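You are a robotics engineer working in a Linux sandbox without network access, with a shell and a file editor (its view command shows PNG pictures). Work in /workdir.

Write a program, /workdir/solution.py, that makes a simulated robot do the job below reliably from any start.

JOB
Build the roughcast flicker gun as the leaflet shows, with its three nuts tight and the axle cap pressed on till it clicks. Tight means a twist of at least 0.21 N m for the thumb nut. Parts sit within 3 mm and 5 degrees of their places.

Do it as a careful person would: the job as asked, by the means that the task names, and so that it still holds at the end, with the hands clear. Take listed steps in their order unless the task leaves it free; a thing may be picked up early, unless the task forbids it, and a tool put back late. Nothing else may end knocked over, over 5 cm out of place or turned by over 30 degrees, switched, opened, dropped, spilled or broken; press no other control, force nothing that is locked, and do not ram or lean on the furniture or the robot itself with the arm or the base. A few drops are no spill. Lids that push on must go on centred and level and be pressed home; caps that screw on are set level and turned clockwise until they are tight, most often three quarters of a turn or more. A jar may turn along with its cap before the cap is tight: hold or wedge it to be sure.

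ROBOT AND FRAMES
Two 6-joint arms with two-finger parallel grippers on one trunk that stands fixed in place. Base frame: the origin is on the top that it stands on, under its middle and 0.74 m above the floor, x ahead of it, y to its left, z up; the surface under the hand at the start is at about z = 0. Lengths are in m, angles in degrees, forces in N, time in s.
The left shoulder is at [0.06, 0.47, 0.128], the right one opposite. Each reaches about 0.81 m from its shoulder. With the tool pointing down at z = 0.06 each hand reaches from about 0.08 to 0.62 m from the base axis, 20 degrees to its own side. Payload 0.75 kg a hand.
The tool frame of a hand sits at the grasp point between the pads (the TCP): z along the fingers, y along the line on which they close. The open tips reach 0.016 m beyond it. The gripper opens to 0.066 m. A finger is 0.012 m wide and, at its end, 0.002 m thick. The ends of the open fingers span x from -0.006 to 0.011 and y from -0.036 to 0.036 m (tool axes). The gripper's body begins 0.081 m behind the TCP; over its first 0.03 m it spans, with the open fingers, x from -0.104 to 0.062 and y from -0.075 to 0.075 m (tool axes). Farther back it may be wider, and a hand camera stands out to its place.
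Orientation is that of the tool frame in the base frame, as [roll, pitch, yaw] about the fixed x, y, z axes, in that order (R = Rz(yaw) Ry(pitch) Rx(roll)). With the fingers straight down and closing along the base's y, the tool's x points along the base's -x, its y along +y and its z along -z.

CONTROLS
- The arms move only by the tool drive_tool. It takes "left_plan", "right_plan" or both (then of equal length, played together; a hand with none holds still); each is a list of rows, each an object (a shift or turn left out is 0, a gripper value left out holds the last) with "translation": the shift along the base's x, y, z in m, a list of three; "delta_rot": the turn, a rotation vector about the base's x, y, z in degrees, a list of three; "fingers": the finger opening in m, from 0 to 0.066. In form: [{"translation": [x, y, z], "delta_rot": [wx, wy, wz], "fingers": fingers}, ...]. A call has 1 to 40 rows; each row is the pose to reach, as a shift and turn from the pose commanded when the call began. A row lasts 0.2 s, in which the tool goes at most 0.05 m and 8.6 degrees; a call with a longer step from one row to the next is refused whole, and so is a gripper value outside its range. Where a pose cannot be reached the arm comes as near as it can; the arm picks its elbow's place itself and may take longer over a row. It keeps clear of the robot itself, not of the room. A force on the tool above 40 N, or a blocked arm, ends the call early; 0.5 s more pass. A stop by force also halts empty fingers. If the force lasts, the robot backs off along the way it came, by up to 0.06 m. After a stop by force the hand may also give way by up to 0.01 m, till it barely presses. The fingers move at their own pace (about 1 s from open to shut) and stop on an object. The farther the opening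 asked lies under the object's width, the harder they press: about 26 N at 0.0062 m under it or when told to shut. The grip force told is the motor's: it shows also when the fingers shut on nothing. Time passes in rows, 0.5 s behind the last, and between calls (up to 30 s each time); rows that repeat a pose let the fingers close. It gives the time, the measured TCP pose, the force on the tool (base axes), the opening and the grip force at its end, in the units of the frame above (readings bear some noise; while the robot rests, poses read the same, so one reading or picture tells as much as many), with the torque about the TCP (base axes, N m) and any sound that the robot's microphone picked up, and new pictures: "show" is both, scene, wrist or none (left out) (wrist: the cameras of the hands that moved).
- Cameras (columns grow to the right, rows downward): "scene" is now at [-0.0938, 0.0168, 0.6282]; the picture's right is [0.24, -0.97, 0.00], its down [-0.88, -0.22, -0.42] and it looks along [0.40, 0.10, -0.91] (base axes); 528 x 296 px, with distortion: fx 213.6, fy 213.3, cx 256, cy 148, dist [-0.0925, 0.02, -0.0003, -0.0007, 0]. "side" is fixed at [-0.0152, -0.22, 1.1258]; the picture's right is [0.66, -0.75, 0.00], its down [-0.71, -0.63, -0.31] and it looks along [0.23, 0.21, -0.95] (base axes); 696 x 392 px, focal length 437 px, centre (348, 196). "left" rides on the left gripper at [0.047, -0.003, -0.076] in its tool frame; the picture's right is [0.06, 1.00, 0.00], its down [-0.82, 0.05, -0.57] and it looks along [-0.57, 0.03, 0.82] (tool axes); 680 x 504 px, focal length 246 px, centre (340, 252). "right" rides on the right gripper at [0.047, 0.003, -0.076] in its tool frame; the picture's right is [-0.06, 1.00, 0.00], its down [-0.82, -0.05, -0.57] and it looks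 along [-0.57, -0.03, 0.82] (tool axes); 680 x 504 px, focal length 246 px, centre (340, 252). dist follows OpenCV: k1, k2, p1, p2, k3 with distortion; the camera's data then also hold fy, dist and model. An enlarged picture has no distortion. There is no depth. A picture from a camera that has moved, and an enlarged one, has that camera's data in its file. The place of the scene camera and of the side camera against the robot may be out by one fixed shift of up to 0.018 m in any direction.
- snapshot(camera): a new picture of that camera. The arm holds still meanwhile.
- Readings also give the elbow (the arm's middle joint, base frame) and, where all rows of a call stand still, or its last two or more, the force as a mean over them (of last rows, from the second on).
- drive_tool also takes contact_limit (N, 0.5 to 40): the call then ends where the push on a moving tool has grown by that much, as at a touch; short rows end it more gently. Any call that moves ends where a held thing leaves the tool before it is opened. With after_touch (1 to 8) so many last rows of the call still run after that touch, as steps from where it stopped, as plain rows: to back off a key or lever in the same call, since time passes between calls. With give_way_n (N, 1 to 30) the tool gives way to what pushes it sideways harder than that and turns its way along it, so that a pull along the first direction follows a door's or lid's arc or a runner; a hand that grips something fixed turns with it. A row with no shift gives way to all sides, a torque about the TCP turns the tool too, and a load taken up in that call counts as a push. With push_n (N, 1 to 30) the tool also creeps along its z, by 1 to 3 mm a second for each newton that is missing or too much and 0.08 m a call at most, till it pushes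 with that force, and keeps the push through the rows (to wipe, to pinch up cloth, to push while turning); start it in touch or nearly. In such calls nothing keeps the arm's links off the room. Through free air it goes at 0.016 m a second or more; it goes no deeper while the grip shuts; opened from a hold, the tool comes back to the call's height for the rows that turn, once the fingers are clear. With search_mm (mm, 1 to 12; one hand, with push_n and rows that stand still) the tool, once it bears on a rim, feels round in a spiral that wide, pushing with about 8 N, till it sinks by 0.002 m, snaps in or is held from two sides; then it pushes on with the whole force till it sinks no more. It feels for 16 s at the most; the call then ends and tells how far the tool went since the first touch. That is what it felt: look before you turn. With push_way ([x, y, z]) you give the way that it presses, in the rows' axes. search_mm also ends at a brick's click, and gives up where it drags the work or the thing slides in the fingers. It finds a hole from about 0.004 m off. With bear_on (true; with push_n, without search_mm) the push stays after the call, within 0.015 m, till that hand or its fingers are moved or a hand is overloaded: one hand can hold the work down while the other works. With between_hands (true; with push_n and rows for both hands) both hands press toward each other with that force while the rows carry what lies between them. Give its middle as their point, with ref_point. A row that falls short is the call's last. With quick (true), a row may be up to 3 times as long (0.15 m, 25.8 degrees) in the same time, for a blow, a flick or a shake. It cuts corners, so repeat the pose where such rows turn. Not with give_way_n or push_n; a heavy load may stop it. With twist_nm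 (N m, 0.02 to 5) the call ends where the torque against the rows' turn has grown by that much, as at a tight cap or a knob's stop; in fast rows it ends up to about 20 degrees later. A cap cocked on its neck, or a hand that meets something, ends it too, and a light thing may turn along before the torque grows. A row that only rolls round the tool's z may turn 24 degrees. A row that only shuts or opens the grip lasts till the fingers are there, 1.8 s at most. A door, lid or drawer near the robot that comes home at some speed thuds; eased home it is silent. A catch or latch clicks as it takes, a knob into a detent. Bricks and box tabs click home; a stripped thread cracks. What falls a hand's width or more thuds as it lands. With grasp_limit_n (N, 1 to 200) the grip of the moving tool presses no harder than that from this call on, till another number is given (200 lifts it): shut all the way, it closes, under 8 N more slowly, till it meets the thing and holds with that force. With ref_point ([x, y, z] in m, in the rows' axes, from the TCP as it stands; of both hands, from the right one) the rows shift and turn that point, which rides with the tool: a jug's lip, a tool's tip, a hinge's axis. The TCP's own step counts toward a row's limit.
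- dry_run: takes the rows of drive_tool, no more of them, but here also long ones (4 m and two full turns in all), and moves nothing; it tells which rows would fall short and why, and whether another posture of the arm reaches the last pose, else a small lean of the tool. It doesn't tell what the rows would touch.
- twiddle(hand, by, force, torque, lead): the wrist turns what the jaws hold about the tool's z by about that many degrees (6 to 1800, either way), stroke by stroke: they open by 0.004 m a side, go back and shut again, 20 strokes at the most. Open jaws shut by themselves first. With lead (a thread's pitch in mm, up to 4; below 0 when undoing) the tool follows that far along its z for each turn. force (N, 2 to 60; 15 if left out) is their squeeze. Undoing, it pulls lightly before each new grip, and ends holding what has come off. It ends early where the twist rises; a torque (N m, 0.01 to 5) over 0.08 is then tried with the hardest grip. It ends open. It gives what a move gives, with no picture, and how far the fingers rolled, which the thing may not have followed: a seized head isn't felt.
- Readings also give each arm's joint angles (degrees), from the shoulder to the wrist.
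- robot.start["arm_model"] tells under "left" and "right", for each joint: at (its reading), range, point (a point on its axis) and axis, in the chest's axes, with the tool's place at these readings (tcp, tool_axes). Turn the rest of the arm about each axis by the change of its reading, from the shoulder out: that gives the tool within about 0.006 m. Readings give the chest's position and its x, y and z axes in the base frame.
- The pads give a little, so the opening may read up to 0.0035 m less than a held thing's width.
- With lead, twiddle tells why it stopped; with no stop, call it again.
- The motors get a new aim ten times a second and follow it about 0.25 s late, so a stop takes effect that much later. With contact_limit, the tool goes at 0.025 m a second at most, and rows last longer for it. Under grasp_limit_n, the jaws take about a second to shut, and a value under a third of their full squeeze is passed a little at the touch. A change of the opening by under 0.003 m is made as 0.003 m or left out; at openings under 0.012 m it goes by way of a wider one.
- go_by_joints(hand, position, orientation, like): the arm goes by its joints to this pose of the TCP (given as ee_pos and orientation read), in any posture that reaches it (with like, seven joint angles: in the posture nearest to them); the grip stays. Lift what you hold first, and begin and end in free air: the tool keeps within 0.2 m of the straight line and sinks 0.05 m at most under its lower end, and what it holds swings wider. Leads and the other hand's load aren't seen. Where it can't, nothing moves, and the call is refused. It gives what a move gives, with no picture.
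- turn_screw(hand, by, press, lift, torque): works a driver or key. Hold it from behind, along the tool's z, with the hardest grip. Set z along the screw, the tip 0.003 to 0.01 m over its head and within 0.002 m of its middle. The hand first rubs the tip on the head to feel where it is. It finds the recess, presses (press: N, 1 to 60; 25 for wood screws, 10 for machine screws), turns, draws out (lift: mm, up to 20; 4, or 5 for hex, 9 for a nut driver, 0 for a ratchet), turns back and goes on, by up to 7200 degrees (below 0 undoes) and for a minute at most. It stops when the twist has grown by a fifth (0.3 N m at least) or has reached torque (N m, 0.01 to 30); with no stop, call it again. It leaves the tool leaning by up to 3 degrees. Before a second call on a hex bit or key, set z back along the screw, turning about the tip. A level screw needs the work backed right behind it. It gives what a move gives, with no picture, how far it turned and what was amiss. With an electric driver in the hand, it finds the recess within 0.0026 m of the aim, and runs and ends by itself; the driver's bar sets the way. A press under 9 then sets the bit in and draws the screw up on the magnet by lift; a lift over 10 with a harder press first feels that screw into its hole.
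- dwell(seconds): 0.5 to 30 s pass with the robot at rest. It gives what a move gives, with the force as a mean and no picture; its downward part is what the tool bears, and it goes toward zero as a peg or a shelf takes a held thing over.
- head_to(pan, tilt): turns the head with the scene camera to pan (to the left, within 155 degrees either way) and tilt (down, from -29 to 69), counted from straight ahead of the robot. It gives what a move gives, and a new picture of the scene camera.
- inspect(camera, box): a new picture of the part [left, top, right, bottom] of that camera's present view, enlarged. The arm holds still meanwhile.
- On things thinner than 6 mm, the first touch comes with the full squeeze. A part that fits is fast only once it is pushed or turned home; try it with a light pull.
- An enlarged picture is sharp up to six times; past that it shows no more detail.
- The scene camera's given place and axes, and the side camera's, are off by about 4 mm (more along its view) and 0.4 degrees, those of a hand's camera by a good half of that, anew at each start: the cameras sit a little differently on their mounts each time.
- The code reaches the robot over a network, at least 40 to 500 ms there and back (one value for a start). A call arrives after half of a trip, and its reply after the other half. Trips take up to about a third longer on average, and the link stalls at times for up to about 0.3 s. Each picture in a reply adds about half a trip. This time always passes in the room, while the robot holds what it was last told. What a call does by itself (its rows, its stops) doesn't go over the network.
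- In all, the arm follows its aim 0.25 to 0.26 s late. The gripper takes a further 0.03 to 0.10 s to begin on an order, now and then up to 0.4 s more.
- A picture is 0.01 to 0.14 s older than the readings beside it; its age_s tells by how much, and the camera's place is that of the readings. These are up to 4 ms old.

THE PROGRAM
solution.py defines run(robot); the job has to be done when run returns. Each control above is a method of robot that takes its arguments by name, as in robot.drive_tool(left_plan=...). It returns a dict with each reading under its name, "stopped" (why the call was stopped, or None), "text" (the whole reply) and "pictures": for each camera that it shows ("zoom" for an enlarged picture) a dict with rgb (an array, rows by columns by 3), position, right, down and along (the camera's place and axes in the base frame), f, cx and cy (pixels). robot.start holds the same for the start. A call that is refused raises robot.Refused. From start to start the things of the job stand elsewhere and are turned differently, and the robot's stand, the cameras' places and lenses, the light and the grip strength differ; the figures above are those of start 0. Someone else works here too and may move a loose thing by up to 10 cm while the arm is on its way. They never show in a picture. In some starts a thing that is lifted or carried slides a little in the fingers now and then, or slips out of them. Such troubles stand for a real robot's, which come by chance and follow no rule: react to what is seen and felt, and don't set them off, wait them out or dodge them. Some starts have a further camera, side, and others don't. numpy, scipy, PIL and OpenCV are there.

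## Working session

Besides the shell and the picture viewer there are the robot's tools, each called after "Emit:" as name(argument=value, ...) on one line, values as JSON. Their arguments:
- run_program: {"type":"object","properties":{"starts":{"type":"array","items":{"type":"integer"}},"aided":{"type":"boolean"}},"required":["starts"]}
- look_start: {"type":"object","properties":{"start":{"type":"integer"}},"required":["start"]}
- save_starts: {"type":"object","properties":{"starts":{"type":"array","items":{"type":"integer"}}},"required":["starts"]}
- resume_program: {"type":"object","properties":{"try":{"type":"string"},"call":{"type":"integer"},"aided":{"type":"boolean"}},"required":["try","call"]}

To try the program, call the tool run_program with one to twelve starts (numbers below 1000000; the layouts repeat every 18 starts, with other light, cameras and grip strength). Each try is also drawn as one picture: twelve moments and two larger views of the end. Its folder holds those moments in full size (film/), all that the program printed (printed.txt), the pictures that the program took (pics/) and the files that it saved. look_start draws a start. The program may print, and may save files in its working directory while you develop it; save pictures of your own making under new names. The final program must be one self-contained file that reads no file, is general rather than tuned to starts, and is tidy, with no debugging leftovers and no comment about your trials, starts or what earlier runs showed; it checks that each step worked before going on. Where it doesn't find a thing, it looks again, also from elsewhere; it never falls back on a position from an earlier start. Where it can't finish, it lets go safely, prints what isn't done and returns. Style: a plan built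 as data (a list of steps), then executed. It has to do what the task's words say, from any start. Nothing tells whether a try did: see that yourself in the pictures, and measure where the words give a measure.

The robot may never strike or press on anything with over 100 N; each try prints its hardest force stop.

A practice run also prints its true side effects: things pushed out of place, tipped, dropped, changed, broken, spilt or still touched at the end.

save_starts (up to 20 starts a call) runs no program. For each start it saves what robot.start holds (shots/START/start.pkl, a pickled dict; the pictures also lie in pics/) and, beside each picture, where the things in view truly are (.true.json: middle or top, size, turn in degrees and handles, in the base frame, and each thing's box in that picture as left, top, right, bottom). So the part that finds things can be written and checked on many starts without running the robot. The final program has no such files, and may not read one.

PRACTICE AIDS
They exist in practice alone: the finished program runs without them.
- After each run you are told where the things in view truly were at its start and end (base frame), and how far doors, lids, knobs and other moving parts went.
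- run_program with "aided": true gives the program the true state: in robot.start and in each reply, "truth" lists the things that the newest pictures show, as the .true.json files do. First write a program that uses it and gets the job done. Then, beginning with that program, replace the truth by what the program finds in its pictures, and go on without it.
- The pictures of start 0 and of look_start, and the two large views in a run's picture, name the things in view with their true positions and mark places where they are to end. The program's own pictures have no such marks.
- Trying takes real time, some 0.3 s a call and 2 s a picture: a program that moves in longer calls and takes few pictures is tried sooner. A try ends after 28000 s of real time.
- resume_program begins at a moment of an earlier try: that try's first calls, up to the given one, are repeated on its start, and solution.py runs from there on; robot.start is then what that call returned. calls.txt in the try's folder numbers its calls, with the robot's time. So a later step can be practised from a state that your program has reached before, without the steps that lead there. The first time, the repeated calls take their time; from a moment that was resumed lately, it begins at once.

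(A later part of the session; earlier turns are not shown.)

```bash
cd /workdir; cat src/a_geometry.py src/b_parts.py src/c_vision.py
```

```text
"""Builds the roughcast flicker gun. Lengths are in mm and angles in degrees; poses are 4x4 matrices."""
import contextlib
import functools
import itertools
from collections import namedtuple

import cv2
import numpy as np
from numpy.linalg import inv, norm
from scipy.optimize import least_squares
from scipy.spatial import ConvexHull, cKDTree
from scipy.spatial.transform import Rotation

cv2.setNumThreads(1)


class Trouble(Exception):
    """A step did not come out as it should."""


class Lost(Trouble):
    """A part is no longer in the hand."""


class Moved(Trouble):
    """A part is seen to lie otherwise than was thought."""


# ---------------------------------------------------------------- geometry

def shift(x=0.0, y=0.0, z=0.0):
    T = np.eye(4)
    T[:3, 3] = x, y, z
    return T


def turn(axis, angle):
    i, j = {'x': (1, 2), 'y': (2, 0), 'z': (0, 1)}[axis]
    T = np.eye(4)
    T[i, i] = T[j, j] = np.cos(np.radians(angle))
    T[j, i] = np.sin(np.radians(angle))
    T[i, j] = -T[j, i]
    return T


def twist(v):
    """The pose for a shift v[:3] and a rotation vector v[3:]."""
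    T = shift(*v[:3])
    T[:3, :3] = cv2.Rodrigues(np.radians(np.array(v[3:], float)))[0]
    return T


def untwist(T):
    return np.r_[T[:3, 3], Rotation.from_matrix(T[:3, :3]).as_rotvec(degrees=True)]


def apply(T, points):
    return np.asarray(points, float) @ T[:3, :3].T + T[:3, 3]


def upright(x, y, z=0.0, yaw=0.0):
    return shift(x, y, z) @ turn('z', yaw)


def yaw_of(T):
    return np.degrees(np.arctan2(T[1, 0] - T[0, 1], T[0, 0] + T[1, 1]))


def tilt_of(T):
    return np.degrees(np.arccos(np.clip(T[2, 2], -1, 1)))


def wrap(angle, period=360):
    return (angle + period / 2) % period - period / 2


def unit(v):
    return v / np.maximum(norm(v, axis=-1, keepdims=True), 1e-9)


def polar(radius, angle):
    a = np.radians(angle)
    return np.stack([radius * np.cos(a), radius * np.sin(a)], -1)


def level(points, z):
    points = np.asarray(points, float)
    return np.c_[points, np.full(len(points), z)]


def circle(radius, z, at=(0, 0), n=32):
    return level(polar(radius, np.arange(n) * 360 / n) + at, z)


def square(width, z):
    ring = circle(1, 0)[:, :2]
    return level(ring / abs(ring).max(1, keepdims=True) * width / 2, z)


def lathe(profile, at=(0, 0), n=32):
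    return [circle(r, z, at, n) for r, z in profile]


def tube(outer, inner, z0, z1, at=(0, 0), n=32):
    return lathe([(inner, z0), (outer, z0), (outer, z1), (inner, z1)], at, n)


def slab(outline, z0, z1):
    middle = np.tile(np.mean(outline, 0), (len(outline), 1))
    return [level(middle, z0), level(outline, z0), level(outline, z1), level(middle, z1)]


def box(x0, x1, y0, y1, z0, z1):
    return slab([(x0, y0), (x1, y0), (x1, y1), (x0, y1)], z0, z1)


def strip(path, thickness, z0, z1):
    """An upright wall along a path."""
    path = np.asarray(path, float)
    side = unit(np.gradient(path, axis=0))[:, ::-1] * (thickness / 2, -thickness / 2)
    middle, outline = np.r_[path, path[::-1]], np.r_[path + side, (path - side)[::-1]]
    return [level(middle, z0), level(outline, z0), level(outline, z1), level(middle, z1)]


class Shape:
    """A body made of lofts (closed rows of rings). Only the first `drawn` lofts give edges to look for."""

    def __init__(self, lofts, drawn=None, gap=3.0):
        quads, ends, sides = [], [], []
        for k, rings in enumerate(lofts):
            a = np.array(rings, float)
            b, d = np.roll(a, -1, 1), np.roll(a, -1, 0)
            q = np.stack([a, b, np.roll(b, -1, 0), d], 2)
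            n = unit(np.cross(q[:, :, 2] - q[:, :, 0], q[:, :, 3] - q[:, :, 1]))
            quads.append(q.reshape(-1, 4, 3))
            if drawn is None or k < drawn:
                for axis, other in ((0, b), (1, d)):
                    ends.append(np.stack([a, other], 2).reshape(-1, 2, 3))
                    sides.append(np.stack([n, np.roll(n, 1, axis)], 2).reshape(-1, 2, 3))
        count = sum(map(len, quads[:drawn]))
        quads, ends, sides = map(np.concatenate, (quads, ends, sides))
        area = np.cross(quads[:, 2] - quads[:, 0], quads[:, 3] - quads[:, 1])
        real = norm(area, axis=1) > 1e-6
        self.quads, self.normals = quads[real], unit(area[real])
        bend = (sides[:, 0] * sides[:, 1]).sum(1)
        real = (norm(ends[:, 1] - ends[:, 0], axis=1) > 1e-3) & (norm(sides, axis=2).min(1) > 0.5) & (bend < 0.99999)
        self.ends, self.sides, self.sharp = ends[real], sides[real], bend[real] < 0.8
        corners = self.quads.reshape(-1, 3)
        self.low, self.high = corners.min(0), corners.max(0)
        self.middle = (self.low + self.high) / 2
        self.radius = norm(corners - self.middle, axis=1).max()
        self.hull = corners[ConvexHull(corners).vertices]
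        size = norm(area, axis=1) * (np.arange(len(area)) < count)
        faces = quads[np.searchsorted(np.cumsum(size), (np.arange(40) + 0.5) / 40 * size.sum())]
        self.dots = (faces * np.random.default_rng(0).dirichlet((3, 3, 3, 3), 40)[..., None]).sum(1)
        self.gap, self._skin = gap, None

    @property
    def skin(self):
        """Points spread over the surface."""
        if self._skin is None:
            points, gap = [], self.gap
            for a, b, c, d in self.quads:
                u = np.linspace(0, 1, 2 + int(max(norm(b - a), norm(c - d)) / gap * 1.5))[:, None, None]
                v = np.linspace(0, 1, 2 + int(max(norm(d - a), norm(c - b)) / gap * 1.5))[None, :, None]
                points.append(((a + (b - a) * u) * (1 - v) + (d + (c - d) * u) * v).reshape(-1, 3))
            points = np.concatenate(points)
            self._skin = points[np.unique(np.round(points / gap), axis=0, return_index=True)[1]]
        return self._skin

    def bottom(self, T):
        return apply(T, self.hull)[:, 2].min()

    def hides(self, eye, points, slack=0.6):
        """Which points lie behind the body, seen from the eye (both in the body's frame)."""
        rays = points - eye
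        reach = norm(rays, axis=1)
        rays = rays / reach[:, None]
        along = rays @ (self.middle - eye)
        near = (norm(self.middle - eye) ** 2 - along ** 2 < self.radius ** 2) & (along - self.radius < reach)
        hidden = np.zeros(len(points), bool)
        if near.any():
            q = self.quads - eye
            depth = (q[:, 0] * self.normals).sum(1)
            front = depth < 0
            q, d = q[front], rays[near].astype(np.float32)
            hit = (d * (reach[near, None] - slack).astype(np.float32)) @ (self.normals[front] / depth[front, None]).T.astype(np.float32) > 1
            for k in range(4):
                hit &= d @ unit(np.cross(q[:, k], q[:, (k + 1) % 4])).T.astype(np.float32) <= 0
            hidden[near] = hit.any(1)
        return hidden

    def contour(self, eye, spacing):
        """Points and directions along the edges and outlines that face the eye (in the body's frame)."""
        facing = ((eye - self.ends[:, :1]) * self.sides).sum(2) > 0
        ends = self.ends[(facing.any(1) & self.sharp) | (facing[:, 0] != facing[:, 1])]
        span = ends[:, 1] - ends[:, 0]
        seen = norm(np.cross(span, unit(ends.mean(1) - eye)), axis=1) + 1e-9
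        total = np.cumsum(seen)
        s = np.arange(spacing / 2, total[-1], spacing)
        k = np.searchsorted(total, s)
        points = ends[k, 1] - span[k] * ((total[k] - s) / seen[k])[:, None]
        keep = ~self.hides(eye, points)
        return points[keep], unit(span[k][keep])
# ---------------------------------------------------------------- the kit and the hand

ROD_A, ROD_B, ROD_C, PIN_D = (-85.2, 75.0), (19.0, 71.1), (80.1, -73.6), (59.0, 12.1)
BASE_TOP, PIN_TOP, THREAD_END, ROD_TOP, SHAFT_TOP, AXLE_TOP = 4.0, 115.2, 117.0, 137.2, 160.0, 169.0
PITCH = 1.25
OUTLINE = np.concatenate([polar(r, np.arange(a, b + 1, 15)) + at for at, r, a, b in (
    (ROD_A, 19.9, 90, 195), ((0, 0), 76, 210, 255), (ROD_C, 13.8, 270, 360),
    ((81.8, 30), 12.1, 0, 60), (ROD_B, 13.8, 60, 90))])
HOOD_WALL = np.r_[polar(66.1, np.linspace(75, 270, 27)), [(40, -66.1), (80, -66.1)]]


def rod(at, radius, top, tip, taper, foot=BASE_TOP):
    return lathe([(0, foot), (radius, foot), (radius, top - taper), (tip, top), (0, top)], at, 16)


def keyed_hub(radius, height):
    return [square(14.8, 0), circle(radius, 0), circle(radius, height), square(14.8, height)]


def taper(*sections):
    """A loft through rectangles (x0, x1, y0, y1, z), z rising."""
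    rings = [level([(x0, y0), (x1, y0), (x1, y1), (x0, y1)], z) for x0, x1, y0, y1, z in sections]
    return [np.tile(rings[0].mean(0), (4, 1))] + rings + [np.tile(rings[-1].mean(0), (4, 1))]


RODS = [rod((0, 0), 4, AXLE_TOP, 2.55, 2.2), rod(PIN_D, 3, PIN_TOP, 1.58, 4.6)] + [
    rod(at, 4, ROD_TOP, 3.05, 1.8) for at in (ROD_A, ROD_B, ROD_C)]
SHAPES = {
    'frame': Shape([slab(OUTLINE, 0, BASE_TOP)] + RODS),
    'shaft': Shape([[circle(4.6, 0), circle(13, 0), circle(13, 3), square(13.6, 3), square(13.6, 155.8),
                     circle(4.6, 155.8)]]),
    'wheel': Shape([keyed_hub(16, 18), tube(51, 16, 0, 8, n=24)], drawn=1),
    'spacer': Shape([tube(15, 10.3, 0, 12, n=24)]),
    'handle': Shape([lathe([(4.55, 0), (12, 0), (14.7, 28), (15.6, 56.3), (14.7, 84.6), (12, 112.6), (4.55, 112.6)],
                           n=24)]),
    'bar': Shape([tube(6.8, 3.4, 0, 111, n=24)]),
    'hood': Shape([strip(HOOD_WALL, 1.8, 0, 113)] + [tube(7.5, 4.7, 0, 113, at, 16) for at in (ROD_B, ROD_C)]),
    'plate': Shape([slab(OUTLINE, 0, 4), tube(18, 10.7, 4, 26, n=24)] + [
        lathe([(4.8, 0), (5.3, 0), (5.3, 4.01), (4.8, 4.02)], at, 16) for at in (ROD_A, ROD_B, ROD_C)]),
    'nut': Shape([lathe([(4.45, 0), (8, 0), (8, 4), (14, 4), (14, 14), (4.45, 14)], n=12)]),
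    'rod': Shape([rod((0, 0), 4, ROD_TOP, 3.05, 1.8, 121)]),
    'axle': Shape([rod((0, 0), 4, AXLE_TOP, 2.55, 2.2, SHAFT_TOP)]),
    'crank': Shape([keyed_hub(15.05, 16), box(13, 73, -7.85, 7.85, 0, 7.4),
                    lathe([(0, 7.4), (6, 7.4), (6, 13.8), (10.9, 18.8), (10.9, 46), (9.4, 50), (0, 50)], (65.6, 0), 20)]),
    'cap': Shape([lathe([(0, 12), (4, 12), (4, 0), (10, 0), (10, 13), (6, 15), (0, 16)], n=24)]),
    'rack': Shape([box(-27.5, 27.5, -100, 100, 0, 14)] + [lathe([(0, 14), (3, 14), (3, 44), (0, 44)], (0, y), 8)
                                                       for y in (-65, 0, 65)], drawn=1),
    'leaflet': Shape([taper((0, 8, -212, 212, 0), (149, 157, -212, 212, 257))], gap=8),
    'post': Shape([lathe([(0, 0), (52, 0), (52, 62), (34, 70), (34, 110), (0, 120)], n=16),
                   taper((-24, 24, -24, 24, 110), (-150, -100, -24, 24, 500))], gap=8),
}

FINGER = (-28, 33, 7, 28, -55), (-22.5, 19.5, 5.9, 23, -40), (-1.6, 8.1, 0, 2, 16)
FINGER_FOOT = -24, 24, -4, 30, -81, -55
FINGERS = (Shape([taper(*FINGER), box(*FINGER_FOOT)], drawn=1),
           Shape([taper(*[(x0, x1, -y1, -y0, z) for x0, x1, y0, y1, z in FINGER]),
                  box(*FINGER_FOOT[:2], -FINGER_FOOT[3], -FINGER_FOOT[2], *FINGER_FOOT[4:])], drawn=1))
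PALM = Shape([box(-27, 27, -78, 78, -112, -79), box(24, 65, -15, 15, -98, -68), box(-35, 35, -39, 39, -215, -112),
              taper((-78, -24, -33, 33, -143), (-115, -24, -33, 33, -110), (-107, -82, -33, 33, -80))], gap=7)
THROAT = Shape([box(-18, 18, -18, 18, -72, -70)], gap=4)
LIMB = Shape([box(-38, 38, -38, 38, -30, 330)])
STAND = Shape([lathe([(0, 0), (112, 0), (112, 22), (75, 70), (75, 190), (0, 190)], n=12)])
# ---------------------------------------------------------------- vision

TABLE = (-60, 840), (-680, 840)


class Fit(namedtuple('Fit', 'pose score firm seen spread')):
    @property
    def merit(self):
        return self.score + self.firm

    @property
    def sure(self):
        return self.merit > 1.02

    @property
    def likely(self):
        return self.merit > 0.85


def best_of(*fits):
    return max(fits, key=lambda found: found.merit)


def sample(image, uv, mode=cv2.INTER_LINEAR):
    flat = uv.reshape(-1, uv.shape[-2], 2).astype(np.float32)
    return cv2.remap(image, flat, None, mode).reshape(uv.shape[:-1] + image.shape[2:])


def meet(pose, rays, z=0.0):
    rays = rays @ pose[:3, :3].T
    return pose[:3, 3] + rays * ((z - pose[2, 3]) / np.minimum(rays[:, 2:], -1e-3))


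class View:
    """A pinhole picture and the pose of its camera (x right, y down, z along)."""

    def __init__(self, rgb, pose, f, cx, cy):
        self.rgb, self.pose, self.f, self.cx, self.cy = rgb, pose, f, cx, cy
        self.size = np.array(rgb.shape[1::-1])
        self.cache = {}

    def moved(self, T):
        view = View(self.rgb, T @ self.pose, self.f, self.cx, self.cy)
        view.cache = self.cache
        return view

    def project(self, points):
        c = (points - self.pose[:3, 3]) @ self.pose[:3, :3]
        return c[..., :2] / np.maximum(c[..., 2:], 1e-3) * self.f + (self.cx - 0.5, self.cy - 0.5)

    def rays(self, uv):
        """Directions through pixels, in the camera's frame."""
        return np.c_[(uv - (self.cx - 0.5, self.cy - 0.5)) / self.f, np.ones(len(uv))]

    def ground(self, uv, z=0.0):
        """Where the rays through pixels meet a level plane."""
        return meet(self.pose, self.rays(uv), z)

    def shows(self, points, border=3):
        uv = self.project(points)
        return ((uv > border) & (uv < self.size - 1 - border)).all(-1)

    def clear(self, points, covers, border=3):
        """Which points are in the picture, with none of the covers (shapes with their poses) before them."""
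        keep = self.shows(points, border)
        keep[keep] = self.rgb[tuple(self.project(points[keep]).astype(int).T[::-1])].any(1)
        for shape, pose in covers:
            keep[keep] = ~shape.hides(apply(inv(pose), self.pose[:3, 3]), apply(inv(pose), points[keep]))
        return keep

    def grain(self, point):
        """Millimetres a pixel at a point."""
        return max(apply(inv(self.pose), point)[2], 30) / self.f

    def gradients(self, step=1):
        """Doubled-angle colour gradients and the energy to set them against, at 1/step of the size."""
        if ('gradients', step) not in self.cache:
            image = self.rgb.astype(np.float32)
            if step > 1:
                image = cv2.resize(image, None, fx=1 / step, fy=1 / step, interpolation=cv2.INTER_AREA)
            image = cv2.GaussianBlur(image, (0, 0), 0.8)
            gx, gy = cv2.Scharr(image, -1, 1, 0, scale=1 / 32), cv2.Scharr(image, -1, 0, 1, scale=1 / 32)
            add = np.ones((1, 3), np.float32)
            xx, yy, xy = (cv2.transform(a, add) for a in (gx * gx, gy * gy, gx * gy))
            energy, light = xx + yy, cv2.transform(image, add / 3)
            noise = np.median(energy[::4, ::4][light[::4, ::4] > 0])
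            floor = 2 * noise + (0.03 * light) ** 2 + 0.5
            self.cache['gradients', step] = cv2.merge([xx - yy, 2 * xy, floor, energy])
        return self.cache['gradients', step]

    def directions(self, step):
        """Edge directions regardless of contrast, spread over about `step` pixels."""
        if ('directions', step) not in self.cache:
            base = max(step // 2, 1)
            g = self.gradients(base)
            field = g[..., :2] / (g[..., 2] + cv2.GaussianBlur(g[..., 3], (0, 0), 1.5))[..., None]
            self.cache['directions', step] = cv2.GaussianBlur(field, (0, 0), 0.6 * step / base), base
        return self.cache['directions', step]

    def contour(self, shape, T, covers, gap):
        """The edge points of a shape that this view shows, about `gap` pixels apart, in the shape's frame."""
        eye = self.pose[:3, 3]
        points, ways = shape.contour(apply(inv(T), eye), gap * self.grain(apply(T, shape.middle)))
        keep = self.clear(apply(T, points), covers)
        return points[keep], ways[keep]

    def normals(self, T, points, ways):
        uv = self.project(apply(T, points))
        return uv, unit(self.project(apply(T, points + 0.05 * ways)) - uv)[:, ::-1] * (1, -1)

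    def peaks(self, uv, normals, span):
        """Offsets and weights of the edges that cross each point's normal."""
        offsets = np.arange(-span - 1, span + 2)
        g = sample(self.gradients(), uv[:, None] + offsets[:, None] * normals[:, None], cv2.INTER_CUBIC)
        along = np.sqrt(np.maximum((g[..., :2] * doubled(normals)[:, None]).sum(2), 0))
        a, b, c = along[:, :-2], along[:, 1:-1], along[:, 2:]
        peak = (b > a) & (b >= c)
        place = offsets[1:-1] + np.where(peak, 0.5 * (a - c) / np.minimum(a - 2 * b + c, -1e-6), 0)
        against = abs(g[:, 1:-1, 3]) + abs(g[:, 1:-1, 2]) + 0.05 * along.max(1, keepdims=True) ** 2 + 1e-6
        return place, peak * np.minimum(b * b / against, 1) ** 2


def table_points(gap):
    x, y = np.meshgrid(*[np.arange(high - gap / 2, low, -gap) for low, high in TABLE], indexing='ij')
    return np.stack([x, y, 0 * x], -1)


def from_above(views):
    """Joins views from one place into one that looks straight down from there, with 1 mm a pixel on the table."""
    eye, ground = views[0].pose[:3, 3], table_points(1)
    total, weight = np.zeros(ground.shape, np.float32), np.zeros(ground.shape[:2], np.float32)
    for view in views:
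        uv = view.project(ground)
        share = np.clip(np.minimum(uv, view.size - 1 - uv).min(-1) - 1, 0, 12).astype(np.float32)
        total += sample(view.rgb, uv, cv2.INTER_CUBIC) * share[..., None]
        weight += share
    return View((total / np.maximum(weight, 1e-3)[..., None]).astype(np.uint8), shift(*eye) @ turn('z', -90) @ turn('x', 180),
                eye[2], TABLE[1][1] - eye[1], TABLE[0][1] - eye[0])


def doubled(normals):
    return np.c_[normals[:, 0] ** 2 - normals[:, 1] ** 2, 2 * normals[:, 0] * normals[:, 1]]


def fit(shape, guess, sigma, views, covers=(), pivot=None, count=260):
    """Fits a shape's pose to the edges in the views.

    sigma is the doubt in the guess: shifts along and turns about the shape's axes, at the pivot.
    The score is the share of the expected edges that were found, `firm` that share among the edges of the
    worst direction, and `seen` the share in sight.
    """
    sigma = np.asarray(sigma, float)
    at = shift(*(shape.middle if pivot is None else pivot))
    start, back = guess @ at, inv(at)

    def pose(x):
        return start @ twist(x * sigma) @ back

    def edges(x, count):
        found, share, T = [], 0, pose(x)
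        for view in views:
            grain = view.grain(apply(T, shape.middle))
            whole = len(shape.contour(apply(inv(T), view.pose[:3, 3]), shape.radius / 8)[0]) * shape.radius / 8 / grain
            gap = max(min(whole, 4000) / count, 1.5)
            points, ways = view.contour(shape, T, covers, gap)
            if len(points) >= 8:
                found.append((view, points, ways))
                share = max(share, len(points) * gap / whole)
        return found, share

    def linear(x, found):
        for view, points, ways in found:
            uv, normals = view.normals(pose(x), points, ways)
            slopes = np.stack([view.project(apply(pose(x + d), points)) - uv for d in np.eye(6) * 0.01], 2) / 0.01
            yield view, uv, normals, slopes, (slopes * normals[:, :, None]).sum(1)

    def search(x, reach):
        """The best cells of a grid over the region x + reach * [-1, 1]^6, and the region of one cell."""
        rows = list(linear(x, found))
        across = np.concatenate([r[4] for r in rows]) @ reach
        _, size, axes = np.linalg.svd(across / np.sqrt(len(across)), full_matrices=False)
        step = 1
        while np.prod(2 * np.round(size / step) + 1) > 2500:
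            step *= 2
        counts = np.round(size / step)
        cell = reach @ axes.T / np.maximum(size / step, 1)
        grid = np.stack(np.meshgrid(*[np.arange(-n, n + 1) for n in counts]), -1).reshape(-1, 6) @ cell.T
        score = 0
        for view, uv, normals, slopes, _ in rows:
            field, base = view.directions(min(step, 16))
            moved = (uv + 0.5 + (grid @ slopes.reshape(-1, 6).T).reshape(len(grid), -1, 2)) / base - 0.5
            score = score + sample(field, moved).reshape(len(grid), -1) @ doubled(normals).ravel()
        score = score / len(across) - 0.002 / np.sqrt(step) * ((x + grid) ** 2).sum(1)
        return x + grid[score.argmax()], 1.5 * cell, step

    def refine(x, spans):
        for span in spans:
            rows = list(linear(x, found))
            place, weight = map(np.concatenate, zip(*[r[0].peaks(r[1], r[2], span) for r in rows]))
            across, index, d = np.concatenate([r[4] for r in rows]), np.arange(len(place)), np.zeros(6)
            trust = min(1, 60 / len(place))
            for width in np.geomspace(span / 2, max(span / 5, 0.7), 5):
                miss = place - (across @ d)[:, None]
                w = weight * np.exp(-0.5 * (miss / width) ** 2)
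                k = w.argmax(1)
                w, miss = w[index, k], miss[index, k]
                info = across.T * (w * trust / width ** 2) @ across + np.eye(6)
                d += np.linalg.solve(info, across.T @ (w * trust / width ** 2 * miss) - x - d)
            x = x + d
        miss = place - (across @ d)[:, None]
        met = (np.sqrt(weight) * np.exp(-0.5 * (miss / 1.2) ** 2)).max(1)
        facing = (np.concatenate([r[2] for r in rows]) @ polar(1, np.arange(0, 180, 5)).T) ** 4
        return x, met.mean(), (met @ facing / (facing.sum(0) + 1e-6)).min(), info

    x, reach = np.zeros(6), 2.5 * np.eye(6)
    for _ in range(6):
        found, share = edges(x, count // 2)
        if not found:
            return Fit(guess, 0.0, 0.0, 0.0, sigma)
        x, reach, step = search(x, reach)
        if step <= 2:
            break
    found, share = edges(x, count)
    if not found:
        return Fit(guess, 0.0, 0.0, 0.0, sigma)
    x, score, firm, info = refine(x, (7, 4, 3))
    return Fit(pose(x), score, firm, share, np.sqrt(np.diag(inv(info))) * sigma)


def wood_grain(rgb, valid):
    """The fine texture of a picture, and where it has the colour that most of it has."""
    light = np.log(rgb.astype(np.float32).mean(2) + 8)
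    soft = np.log(cv2.GaussianBlur(rgb.astype(np.float32), (0, 0), 1.5) + 4)
    hue = soft[..., ::2] - soft[..., 1:2]
    valid = valid & (light > np.log(30))
    wood = valid & (norm(hue - np.median(hue[valid], 0), axis=2) < 0.2) if valid.any() else valid
    return cv2.GaussianBlur(light, (0, 0), 0.9) - cv2.GaussianBlur(light, (0, 0), 3), wood.astype(np.float32)


def match_table(view, overview, half=18):
    """Pairs of rays, of a hand's view and of the overview, that meet on the table top."""
    if 'grain' not in overview.cache:
        overview.cache['grain'] = wood_grain(overview.rgb, overview.rgb.any(2))
    texture, bare = overview.cache['grain']
    centre = overview.project(view.ground(np.array([[view.cx, 0.75 * view.cy]]))[0])
    low, high = np.maximum(centre - 260, 0).astype(int), np.minimum(centre + 260, overview.size).astype(int)
    if (high - low).min() < 100:
        return None
    pixels = np.stack(np.meshgrid(*map(np.arange, low, high)), -1)
    ground = overview.ground(pixels.reshape(-1, 2)).reshape(pixels.shape[:2] + (3,))
    steep = unit(view.pose[:3, 3] - ground)[..., 2] > 0.6
    for reach, stride, slack in ((55, 20, 5), (9, 20, 1.5), (3, 14, 0.8)):
        uv = view.project(ground)
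        mine, wood = wood_grain(sample(view.rgb, uv, cv2.INTER_CUBIC), view.shows(ground) & steep)
        wood, pairs = cv2.blur(wood, (2 * half + 5,) * 2), []
        for i, j in itertools.product(*[range(half, n - half, stride) for n in mine.shape]):
            corner = np.maximum(pixels[i, j] - half - reach, 0)
            window = texture[corner[1]:pixels[i, j, 1] + half + reach + 1, corner[0]:pixels[i, j, 0] + half + reach + 1]
            if wood[i, j] < 0.95:
                continue
            likeness = cv2.matchTemplate(window, mine[i - half:i + half + 1, j - half:j + half + 1], cv2.TM_CCOEFF_NORMED)
            _, best, _, (u, v) = cv2.minMaxLoc(likeness)
            found = corner + half + (u, v)
            if best > 0.4 and 0 < u < likeness.shape[1] - 1 and 0 < v < likeness.shape[0] - 1 and bare[found[1], found[0]]:
                a, b = np.array([likeness[v, u - 1], likeness[v - 1, u]]), np.array([likeness[v, u + 1], likeness[v + 1, u]])
                pairs.append((uv[i, j], ground[i, j, :2], found + 0.5 * (a - b) / np.minimum(a - 2 * best + b, -1e-6)))
        if len(pairs) < 12:
            return None
        own, here, there = map(np.array, zip(*pairs))
        target = overview.ground(there)[:, :2]
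        good = cv2.findHomography(here, target, cv2.RANSAC, slack)[1].ravel() > 0
        if good.sum() < 12:
            return None
        rays, pose = view.rays(own[good]), view.pose
        x = least_squares(lambda x: np.r_[(meet(pose @ twist(x), rays)[:, :2] - target[good]).ravel(), x / 10],
                          np.zeros(6), loss='soft_l1').x
        view = view.moved(pose @ twist(x) @ inv(pose))
    return rays, overview.rays(there[good])
```

```bash
cd /workdir; cat src/d_arm.py src/e_rig.py
```

```text
# ---------------------------------------------------------------- the arms

UPPER_ARM, FOREARM, HAND, ELBOW_SET = 305.9, 300.0, 199.7, 11.22
SHOULDER = {'left': np.array([60, 470, 128.0]), 'right': np.array([60, -470, 128.0])}
MOUNT = {'left': twist((47, -2.9, -75.75, -28.08, -26.46, 83.64)),
         'right': twist((47, 2.9, -75.6, -26.88, -28.54, 90.23))}
JOINT_LOW, JOINT_HIGH = np.array([-175, -104, 2, -175, 5, -175]), np.array([175, 70, 178, 175, 126, 175])
FRICTION = np.array([(0.27, 0.22, 0.1, 0.13, 0.15, 0.38), (-0.27, -0.15, -0.5, -0.13, -0.05, -0.33)])
SAG = np.array([(0, 1.45, 1.0, 0, 0.35, 0), (0, 0.48, 0.75, 0, 0.1, 0)])
LEANING = np.array([turn('y', -tilt) for tilt in np.arange(0, 45, 0.5)])
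OPEN = 66.0


def links(side, q):
    """The elbow, the wrist and the tool's pose for the joint angles of an ideal arm."""
    base = shift(*SHOULDER[side]) @ turn('z', q[0])
    elbow = base @ turn('y', q[1] + ELBOW_SET) @ shift(z=UPPER_ARM)
    wrist = elbow @ turn('y', q[2] - ELBOW_SET) @ shift(z=FOREARM)
    return elbow[:3, 3], wrist[:3, 3], wrist @ turn('z', q[3]) @ turn('y', q[4]) @ turn('z', q[5]) @ shift(z=HAND)


def chain(side, q):
    return links(side, q)[2]


def joints(side, T):
    """The joint angles of an ideal arm for tool poses; NaN where they are out of reach."""
    x, y, z = np.moveaxis(T[..., :3, 3] - HAND * T[..., :3, 2] - SHOULDER[side], -1, 0)
    reach, waist, lean = np.sqrt(x * x + y * y + z * z), np.arctan2(y, x), np.arctan2(np.hypot(x, y), z)
    with np.errstate(invalid='ignore'):
        upper = lean - np.arccos((UPPER_ARM ** 2 + reach ** 2 - FOREARM ** 2) / (2 * UPPER_ARM * reach))
        fore = lean + np.arccos((FOREARM ** 2 + reach ** 2 - UPPER_ARM ** 2) / (2 * FOREARM * reach))
    cw, sw, cf, sf = np.cos(waist), np.sin(waist), np.cos(fore), np.sin(fore)
    back = np.stack([cw * cf, sw * cf, -sf, -sw, cw, 0 * cw, cw * sf, sw * sf, cf], -1).reshape(x.shape + (3, 3))
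    M = back @ T[..., :3, :3]
    q = np.stack([waist, upper, fore - upper, np.arctan2(M[..., 1, 2], M[..., 0, 2]),
                  np.arccos(np.clip(M[..., 2, 2], -1, 1)), np.arctan2(M[..., 2, 1], -M[..., 2, 0])], -1)
    return np.degrees(q) + (0, -ELBOW_SET, ELBOW_SET, 0, 0, 0)


def burden(q):
    """The arm's own weight on each joint, roughly from 0 to 1."""
    upper, fore = np.radians(q[..., 1] + ELBOW_SET), np.radians(q[..., 1] + q[..., 2])
    roll, pitch = np.radians(q[..., 3]), np.radians(q[..., 4])
    hand = np.sin(fore) * np.cos(pitch) + np.cos(fore) * np.sin(pitch) * np.cos(roll)
    none = 0 * hand
    return np.stack([none, np.sin(upper) + 0.55 * np.sin(fore) + 0.1 * hand, np.sin(fore) + 0.2 * hand, none, hand, none], -1)


def span(*postures):
    """Roughly how far the hand goes through these postures."""
    return norm(np.diff(postures, axis=0) * (9.5, 9.5, 7.5, 3.5, 4, 2), axis=1).sum()


def sweep(side, a, b, shares):
    """Postures between two others: the first three joints go evenly, and the tool keeps its lean as it swings."""
    tools = [chain(side, a + (b - a) * s) for s in np.linspace(0, 1, 7)]
    swing = wrap(np.diff([np.degrees(np.arctan2(T[1, 1], T[0, 1])) for T in tools])).sum()
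    rest = untwist(inv(turn('z', swing) @ tools[0]) @ tools[-1])[3:]
    poses = []
    for s in shares:
        T = turn('z', swing * s) @ tools[0] @ twist(np.r_[0, 0, 0, rest * s])
        T[:3, 3] = links(side, a + (b - a) * s)[1] + HAND * T[:3, 2]
        poses.append(T)
    return joints(side, np.array(poses))


def pointing(heading, tilt=0.0):
    """A tool that points down, leant by tilt toward heading. With tilt above 0 its camera is underneath."""
    return turn('z', heading) @ turn('y', 180 - tilt)


def camera_pose(picture):
    T = shift(*np.array(picture['position']) * 1000)
    T[:3, :3] = Rotation.from_matrix(np.c_[picture['right'], picture['down'], picture['along']]).as_matrix()
    return T


class Flaws:
    """How an arm differs from its readings: joint offsets, sag, the camera's seat and the arm's stand."""
    DOUBT = np.array([3.0] * 6 + [0.4, 0.6, 0.2] + [2.0] * 3 + [0.25] * 3 + [4, 4, 1.5, 0.4, 0.4])
    USUAL = np.array([0.0] * 6 + [0.1, -0.5, 0] + [0] * 11)

    def __init__(self, side, values=USUAL):
        self.side, self.values = side, np.array(values)
        self.mount = twist(values[9:15]) @ MOUNT[side]
        self.stand = shift(*SHOULDER[side]) @ twist([*values[15:], 0]) @ shift(*-SHOULDER[side])

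    def bend(self, q):
        return self.values[:6] + burden(q) * (0, *self.values[6:8], 0, self.values[8], 0)

    def tool(self, q):
        return self.stand @ chain(self.side, q + self.bend(q))

    def camera(self, q):
        return self.tool(q) @ self.mount

    def solve(self, T):
        q = joints(self.side, inv(self.stand) @ T)
        return q - self.bend(q - self.bend(q))


class Arm:
    """One arm: true poses from its readings, and moves that allow for the friction in its joints."""

    def __init__(self, rig, side):
        self.rig, self.side, self.flaws = rig, side, Flaws(side)
        self.offset, self.offsets = np.zeros(3), 0
        self.friction, self.rising, self.lost = FRICTION.copy(), np.zeros(6, int), True
        self.read(rig.robot.start)
        self.aim, self.goal = chain(side, self.q), self.q

    def read(self, reply):
        T = shift(*np.array(reply[self.side + '_ee_pos']) * 1000)
        T[:3, :3] = Rotation.from_euler('xyz', reply[self.side + '_orientation'], degrees=True).as_matrix()
        picture = (reply.get('pictures') or {}).get(self.side)
        if picture:
            self.offsets += 1
            self.offset += (T[:3, 3] - self.told(picture)[:3, 3] - self.offset) / self.offsets
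        self.q = joints(self.side, shift(*-self.offset) @ T)
        self.width, self.angles = reply[self.side + '_width'] * 1000, list(reply[self.side + '_joint angles'])
        self.force = np.array(reply[self.side + '_contact_force'])
        self.torque = -T[:3, 2] @ reply[self.side + '_ft_torque']

    def told(self, picture):
        return camera_pose(picture) @ inv(MOUNT[self.side])

    @property
    def tool(self):
        return self.flaws.tool(self.q)

    def jaws(self, tool=None, width=None):
        tool, width = self.tool if tool is None else tool, self.width if width is None else width
        return [(finger, tool @ shift(y=s * width / 2)) for finger, s in zip(FINGERS, (1, -1))]

    def body(self):
        """The fingers, the palm and the forearm, with their poses."""
        forearm = shift(*links(self.side, self.q)[0]) @ turn('z', self.q[0]) @ turn('y', self.q[1] + self.q[2])
        return self.jaws() + [(PALM, self.tool), (LIMB, forearm)]

    def glance(self, q):
        """A blank view as the hand's camera would have it in a posture."""
        lens = self.rig.robot.start['pictures'][self.side]
        return View(np.ones_like(lens['rgb']), self.flaws.camera(q), lens['f'], lens['cx'], lens['cy'])

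    def look(self, points=None, box=None):
        """A picture from the hand, enlarged on the points or on a box if there is one."""
        if points is not None:
            picture = self.rig.enlarge(self.side, self.glance(self.q), points)
        elif box is not None:
            picture = self.rig.call('inspect', camera=self.side, box=box)['pictures']['zoom']
        else:
            picture = self.rig.call('snapshot', camera=self.side)['pictures'][self.side]
        self.q = joints(self.side, self.told(picture))
        return as_view(picture, self.flaws.camera(self.q))

    def overview(self):
        """The table as the hand sees it."""
        size = self.glance(self.q).size
        return from_above([self.look(box=(np.array([x, y, x + 0.53, y + 0.53]) * np.tile(size, 2)).tolist())
                           for x, y in itertools.product((0, 0.47), repeat=2)])

    def lag(self, q):
        """How far each joint ends from its command when it comes falling, and when it comes rising."""
        return self.friction + SAG * burden(q)

    def regain(self):
        """After a stop the commanded pose is not known: this sets it anew. The hand has to be in free air."""
        if self.lost:
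            command = self.q - self.lag(self.q).mean(0)
            self.aim, self.goal, self.lost = chain(self.side, command), self.q, False
            self.rig.call('go_by_joints', hand=self.side, position=(self.aim[:3, 3] / 1000).tolist(),
                          orientation=Rotation.from_matrix(self.aim[:3, :3]).as_euler('xyz', degrees=True).tolist(),
                          like=self.angles)

    def halted(self):
        self.aim, self.goal, self.lost = chain(self.side, self.q - self.lag(self.q).mean(0)), self.q, True

    def send(self, aims, fingers=None, **options):
        """Plays commanded poses, one a row."""
        while aims:
            rows = []
            for aim in aims[:40]:
                spin = Rotation.from_matrix(aim[:3, :3] @ self.aim[:3, :3].T).as_rotvec(degrees=True)
                if norm(spin) > 150:
                    break
                rows.append({'translation': ((aim - self.aim)[:3, 3] / 1000).tolist(), 'delta_rot': spin.tolist()})
            if fingers is not None:
                rows[0]['fingers'] = float(np.clip(fingers, 0, OPEN)) / 1000
            reply = self.rig.call('drive_tool', **{self.side + '_plan': rows}, **options)
            self.aim, aims = aims[len(rows) - 1], aims[len(rows):]
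            if reply['stopped']:
                self.halted()
                if 'left the tool' in reply['stopped']:
                    raise Lost('the %s hand lost what it held' % self.side)
                break
        return reply

    def play(self, path, pace=40.0, free=True, rest=0, **options):
        """Follows joint angles at `pace` mm a row. In free air the end teaches what the joints lag."""
        aims, command, moved = [], joints(self.side, self.aim), np.zeros(6)
        for q in path:
            if np.isnan(q).any():
                raise Trouble('the %s arm cannot reach a pose' % self.side)
            rising = np.where(abs(q - self.goal) > 0.04, q > self.goal, self.rising)
            self.rising, moved = rising, moved * (rising == self.rising) + abs(q - self.goal)
            target = q - self.lag(q)[rising, range(6)]
            bare = untwist(inv(chain(self.side, self.goal)) @ chain(self.side, q))
            count = int(np.ceil(max(norm(bare[:3]) / pace, norm(bare[3:]) / 7.5, abs(q - self.goal).max() / 12, 1e-3)))
            while True:
                steps = [chain(self.side, command + (target - command) * (k + 1) / count) for k in range(count)]
                gaps = np.array([untwist(inv(a) @ b) for a, b in zip([chain(self.side, command)] + steps, steps)])
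                if norm(gaps[:, :3], axis=1).max() < 48 and norm(gaps[:, 3:], axis=1).max() < 8.4:
                    break
                count += 1
            aims, command, self.goal = aims + steps, target, q
        reply = self.send(aims + aims[-1:] * rest, **options)
        if free and reply['stopped']:
            raise Trouble('the %s arm was stopped: %s' % (self.side, reply['stopped']))
        if free and not self.lost:
            self.friction[self.rising, range(6)] += 0.4 * (moved > 0.3) * np.clip(self.q - self.goal, -1, 1)
        return reply

    def line(self, T, start=None, step=15.0):
        """Joint angles along a straight way to a true pose."""
        start = self.flaws.tool(self.goal) if start is None else start
        way, spin = (T - start)[:3, 3], untwist(T @ inv(start))[3:]
        count = int(np.ceil(max(norm(way) / step, norm(spin) / 7, 1e-3)))
        poses = []
        for k in np.arange(1, count + 1) / count:
            poses.append(twist(np.r_[0, 0, 0, spin * k]) @ start)
            poses[-1][:3, 3] = start[:3, 3] + way * k
        return np.clip(self.flaws.solve(np.array(poses)), JOINT_LOW + 1.5, JOINT_HIGH - 1.5)

    def leant(self, T, pivot=0.0):
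        """The pose itself if the elbow stays well bent, or else leant toward the shoulder about a point of its axis."""
        at = shift(*apply(T, (0, 0, pivot)))
        heading = turn('z', np.degrees(np.arctan2(*(at[:3, 3] - SHOULDER[self.side])[1::-1])))
        poses = at @ heading @ LEANING @ inv(at @ heading) @ T
        return poses[np.argmax(np.r_[self.flaws.solve(poses[:-1])[:, 2] > 32, True])]

    def move(self, T, pace=25.0, **options):
        return self.play(self.line(T, step=max(pace, 5)), pace, **options)

    def roll(self, angle, pace=23.5, **options):
        """Turns the wrist alone; above 0 is clockwise for a tool that points down."""
        count = int(np.ceil(abs(angle) / pace))
        rows = [{'delta_rot': (self.aim[:3, 2] * angle * (k + 1) / count).tolist()} for k in range(count)]
        reply = self.rig.call('drive_tool', **{self.side + '_plan': rows}, **options)
        self.aim, self.goal = self.aim @ turn('z', angle), self.goal + (0, 0, 0, 0, 0, angle)
        if reply['stopped']:
            self.halted()
        return reply

    def grip(self, width, **options):
        return self.send([self.aim], fingers=width, **options)


def as_view(picture, pose):
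    return View(np.ascontiguousarray(picture['rgb']), pose, picture['f'], picture['cx'], picture['cy'])
# ---------------------------------------------------------------- the robot as a whole

HEAD_DOUBT = np.array([10, 10, 10, 0.4, 0.4, 0.4])
CALIBRATION = [(360, 380, 240, -20, 20), (300, 200, 235, 0, 0), (200, 150, 235, -50, 0), (330, 90, 240, 90, 0),
               (310, 100, 240, 155, 0), (330, 50, 240, 150, -30), (240, 30, 300, -20, 25), (230, 60, 235, 25, 15),
               (300, 110, 240, -100, 0), (240, 240, 230, -160, 0)]


class Rig:
    """Both arms and the head camera, all calibrated against the grain of the table top."""

    def __init__(self, robot):
        self.robot, self.heard = robot, ''
        self.arms = {side: Arm(self, side) for side in SHOULDER}
        self.lens, self.head_flaw = None, np.eye(4)

    def call(self, name, **arguments):
        try:
            reply = getattr(self.robot, name)(**arguments)
        except self.robot.Refused as refusal:
            raise Trouble('%s was refused: %s' % (name, refusal))
        if 'left_ee_pos' in reply:
            for arm in self.arms.values():
                arm.read(reply)
        if not reply.get('stopped'):
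            reply['stopped'] = 'out of reach' if 'hand out of reach' in reply['text'] else None
        self.heard += str(reply.get('heard') or '')
        return reply

    def prepare(self):
        """Lifts both hands out of the head's sight, calibrates, and gives the view of the whole table."""
        for side, arm in self.arms.items():
            arm.regain()
            arm.move(arm.leant(shift(z=max(300 - arm.tool[2, 3], 0)) @ arm.tool))
            arm.play([self.rest(side)])
        self.lens = self.call('head_to', pan=5, tilt=62)['pictures']['scene']
        return self.calibrate(self.overview())

    def enlarge(self, camera, view, points, zoom=None, bulge=0.0):
        uv = view.project(np.asarray(points, float)) - (view.cx, view.cy)
        uv = uv * (1 + bulge * np.minimum((uv ** 2).sum(1, keepdims=True) / view.f ** 2, 1.5)) + (view.cx, view.cy)
        low, high = np.clip(uv.min(0), 0, view.size), np.clip(uv.max(0), 0, view.size)
        size = view.size / (zoom or np.clip((view.size / (high - low + 1)).min(), 1.05, 6))
        corner = np.clip((low + high - size) / 2, 0, view.size - size)
        return self.call('inspect', camera=camera, box=np.r_[corner, corner + size].tolist())['pictures']['zoom']

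    def head_view(self, picture):
        return as_view(picture, self.head_flaw @ camera_pose(picture))

    def head_look(self, points, zoom=None):
        return self.head_view(self.enlarge('scene', self.head_view(self.lens), points, zoom, 0.85 * self.lens['dist'][0]))

    def overview(self):
        """The whole table as the head sees it."""
        return from_above(list(self.tiles(table_points(40).reshape(-1, 3))))

    def tiles(self, points, zoom=3.6):
        lens = self.head_view(self.lens)
        uv = lens.project(points) - (lens.cx, lens.cy)
        uv = uv * (1 + 0.85 * self.lens['dist'][0] * np.minimum((uv ** 2).sum(1, keepdims=True) / lens.f ** 2, 1.5))
        uv, size = np.clip(uv + (lens.cx, lens.cy), 0, lens.size), lens.size / zoom

        def spread(values, width):
            count = int(np.ceil(max(np.ptp(values) - width, 0) / (0.9 * width))) + 1
            return np.linspace(values.min(), max(values.max() - width, values.min()), count)

        for top in spread(uv[:, 1], size[1]):
            for left in spread(uv[abs(uv[:, 1] - top - size[1] / 2) <= size[1] / 2 + 1, 0], size[0]):
                corner = np.minimum((left, top), lens.size - size)
                reply = self.call('inspect', camera='scene', box=np.r_[corner, corner + size].tolist())
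                yield self.head_view(reply['pictures']['zoom'])

    def calibrate(self, overview):
        """Fits the flaws of both arms and of the head so that all cameras see the table's grain in one place."""
        sightings, x = [], np.zeros(6 + 2 * len(Flaws.DOUBT))
        eye = shift(*overview.pose[:3, 3])

        def unpack(x):
            values = Flaws.USUAL + Flaws.DOUBT * x[6:].reshape(2, -1)
            return eye @ twist(x[:6] * HEAD_DOUBT) @ inv(eye), {s: Flaws(s, v) for s, v in zip(SHOULDER, values)}

        def misses(x):
            head, flaws = unpack(x)
            return np.array([(meet(flaws[side].camera(q), own) - meet(head @ overview.pose, other))[:, :2]
                             for side, q, own, other in sightings])

        for side, arm in self.arms.items():
            for place in CALIBRATION:
                arm.play([self.posture(side, *place)], rest=1)
                rays = match_table(arm.look(), overview)
                if rays:
                    some = np.linspace(0, len(rays[0]) - 1, 40).astype(int)
                    sightings.append((side, arm.q, rays[0][some], rays[1][some]))
            arm.play([self.rest(side)])
        while min(sum(s[0] == side for s in sightings) for side in SHOULDER) >= 5:
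            x = least_squares(lambda x: np.r_[misses(x).ravel(), x], x, method='lm').x
            errors = norm(misses(x), axis=2).mean(1)
            if errors.max() < 1.2:
                self.head_flaw, flaws = unpack(x)
                for side, arm in self.arms.items():
                    arm.flaws = flaws[side]
                return overview.moved(self.head_flaw)
            sightings.pop(errors.argmax())
        raise Trouble('the cameras could not be matched to each other')

    def posture(self, side, x, y, z, swing=0.0, tilt=0.0):
        """Joint angles for a place given as for the left arm; swing turns the tool from the arm's own heading."""
        s = 1 if side == 'left' else -1
        heading = np.degrees(np.arctan2(s * y - SHOULDER[side][1], x - SHOULDER[side][0]))
        return self.arms[side].flaws.solve(shift(x, s * y, z) @ pointing(heading + s * swing, tilt))

    def rest(self, side):
        return self.posture(side, 270, 370, 310)
```

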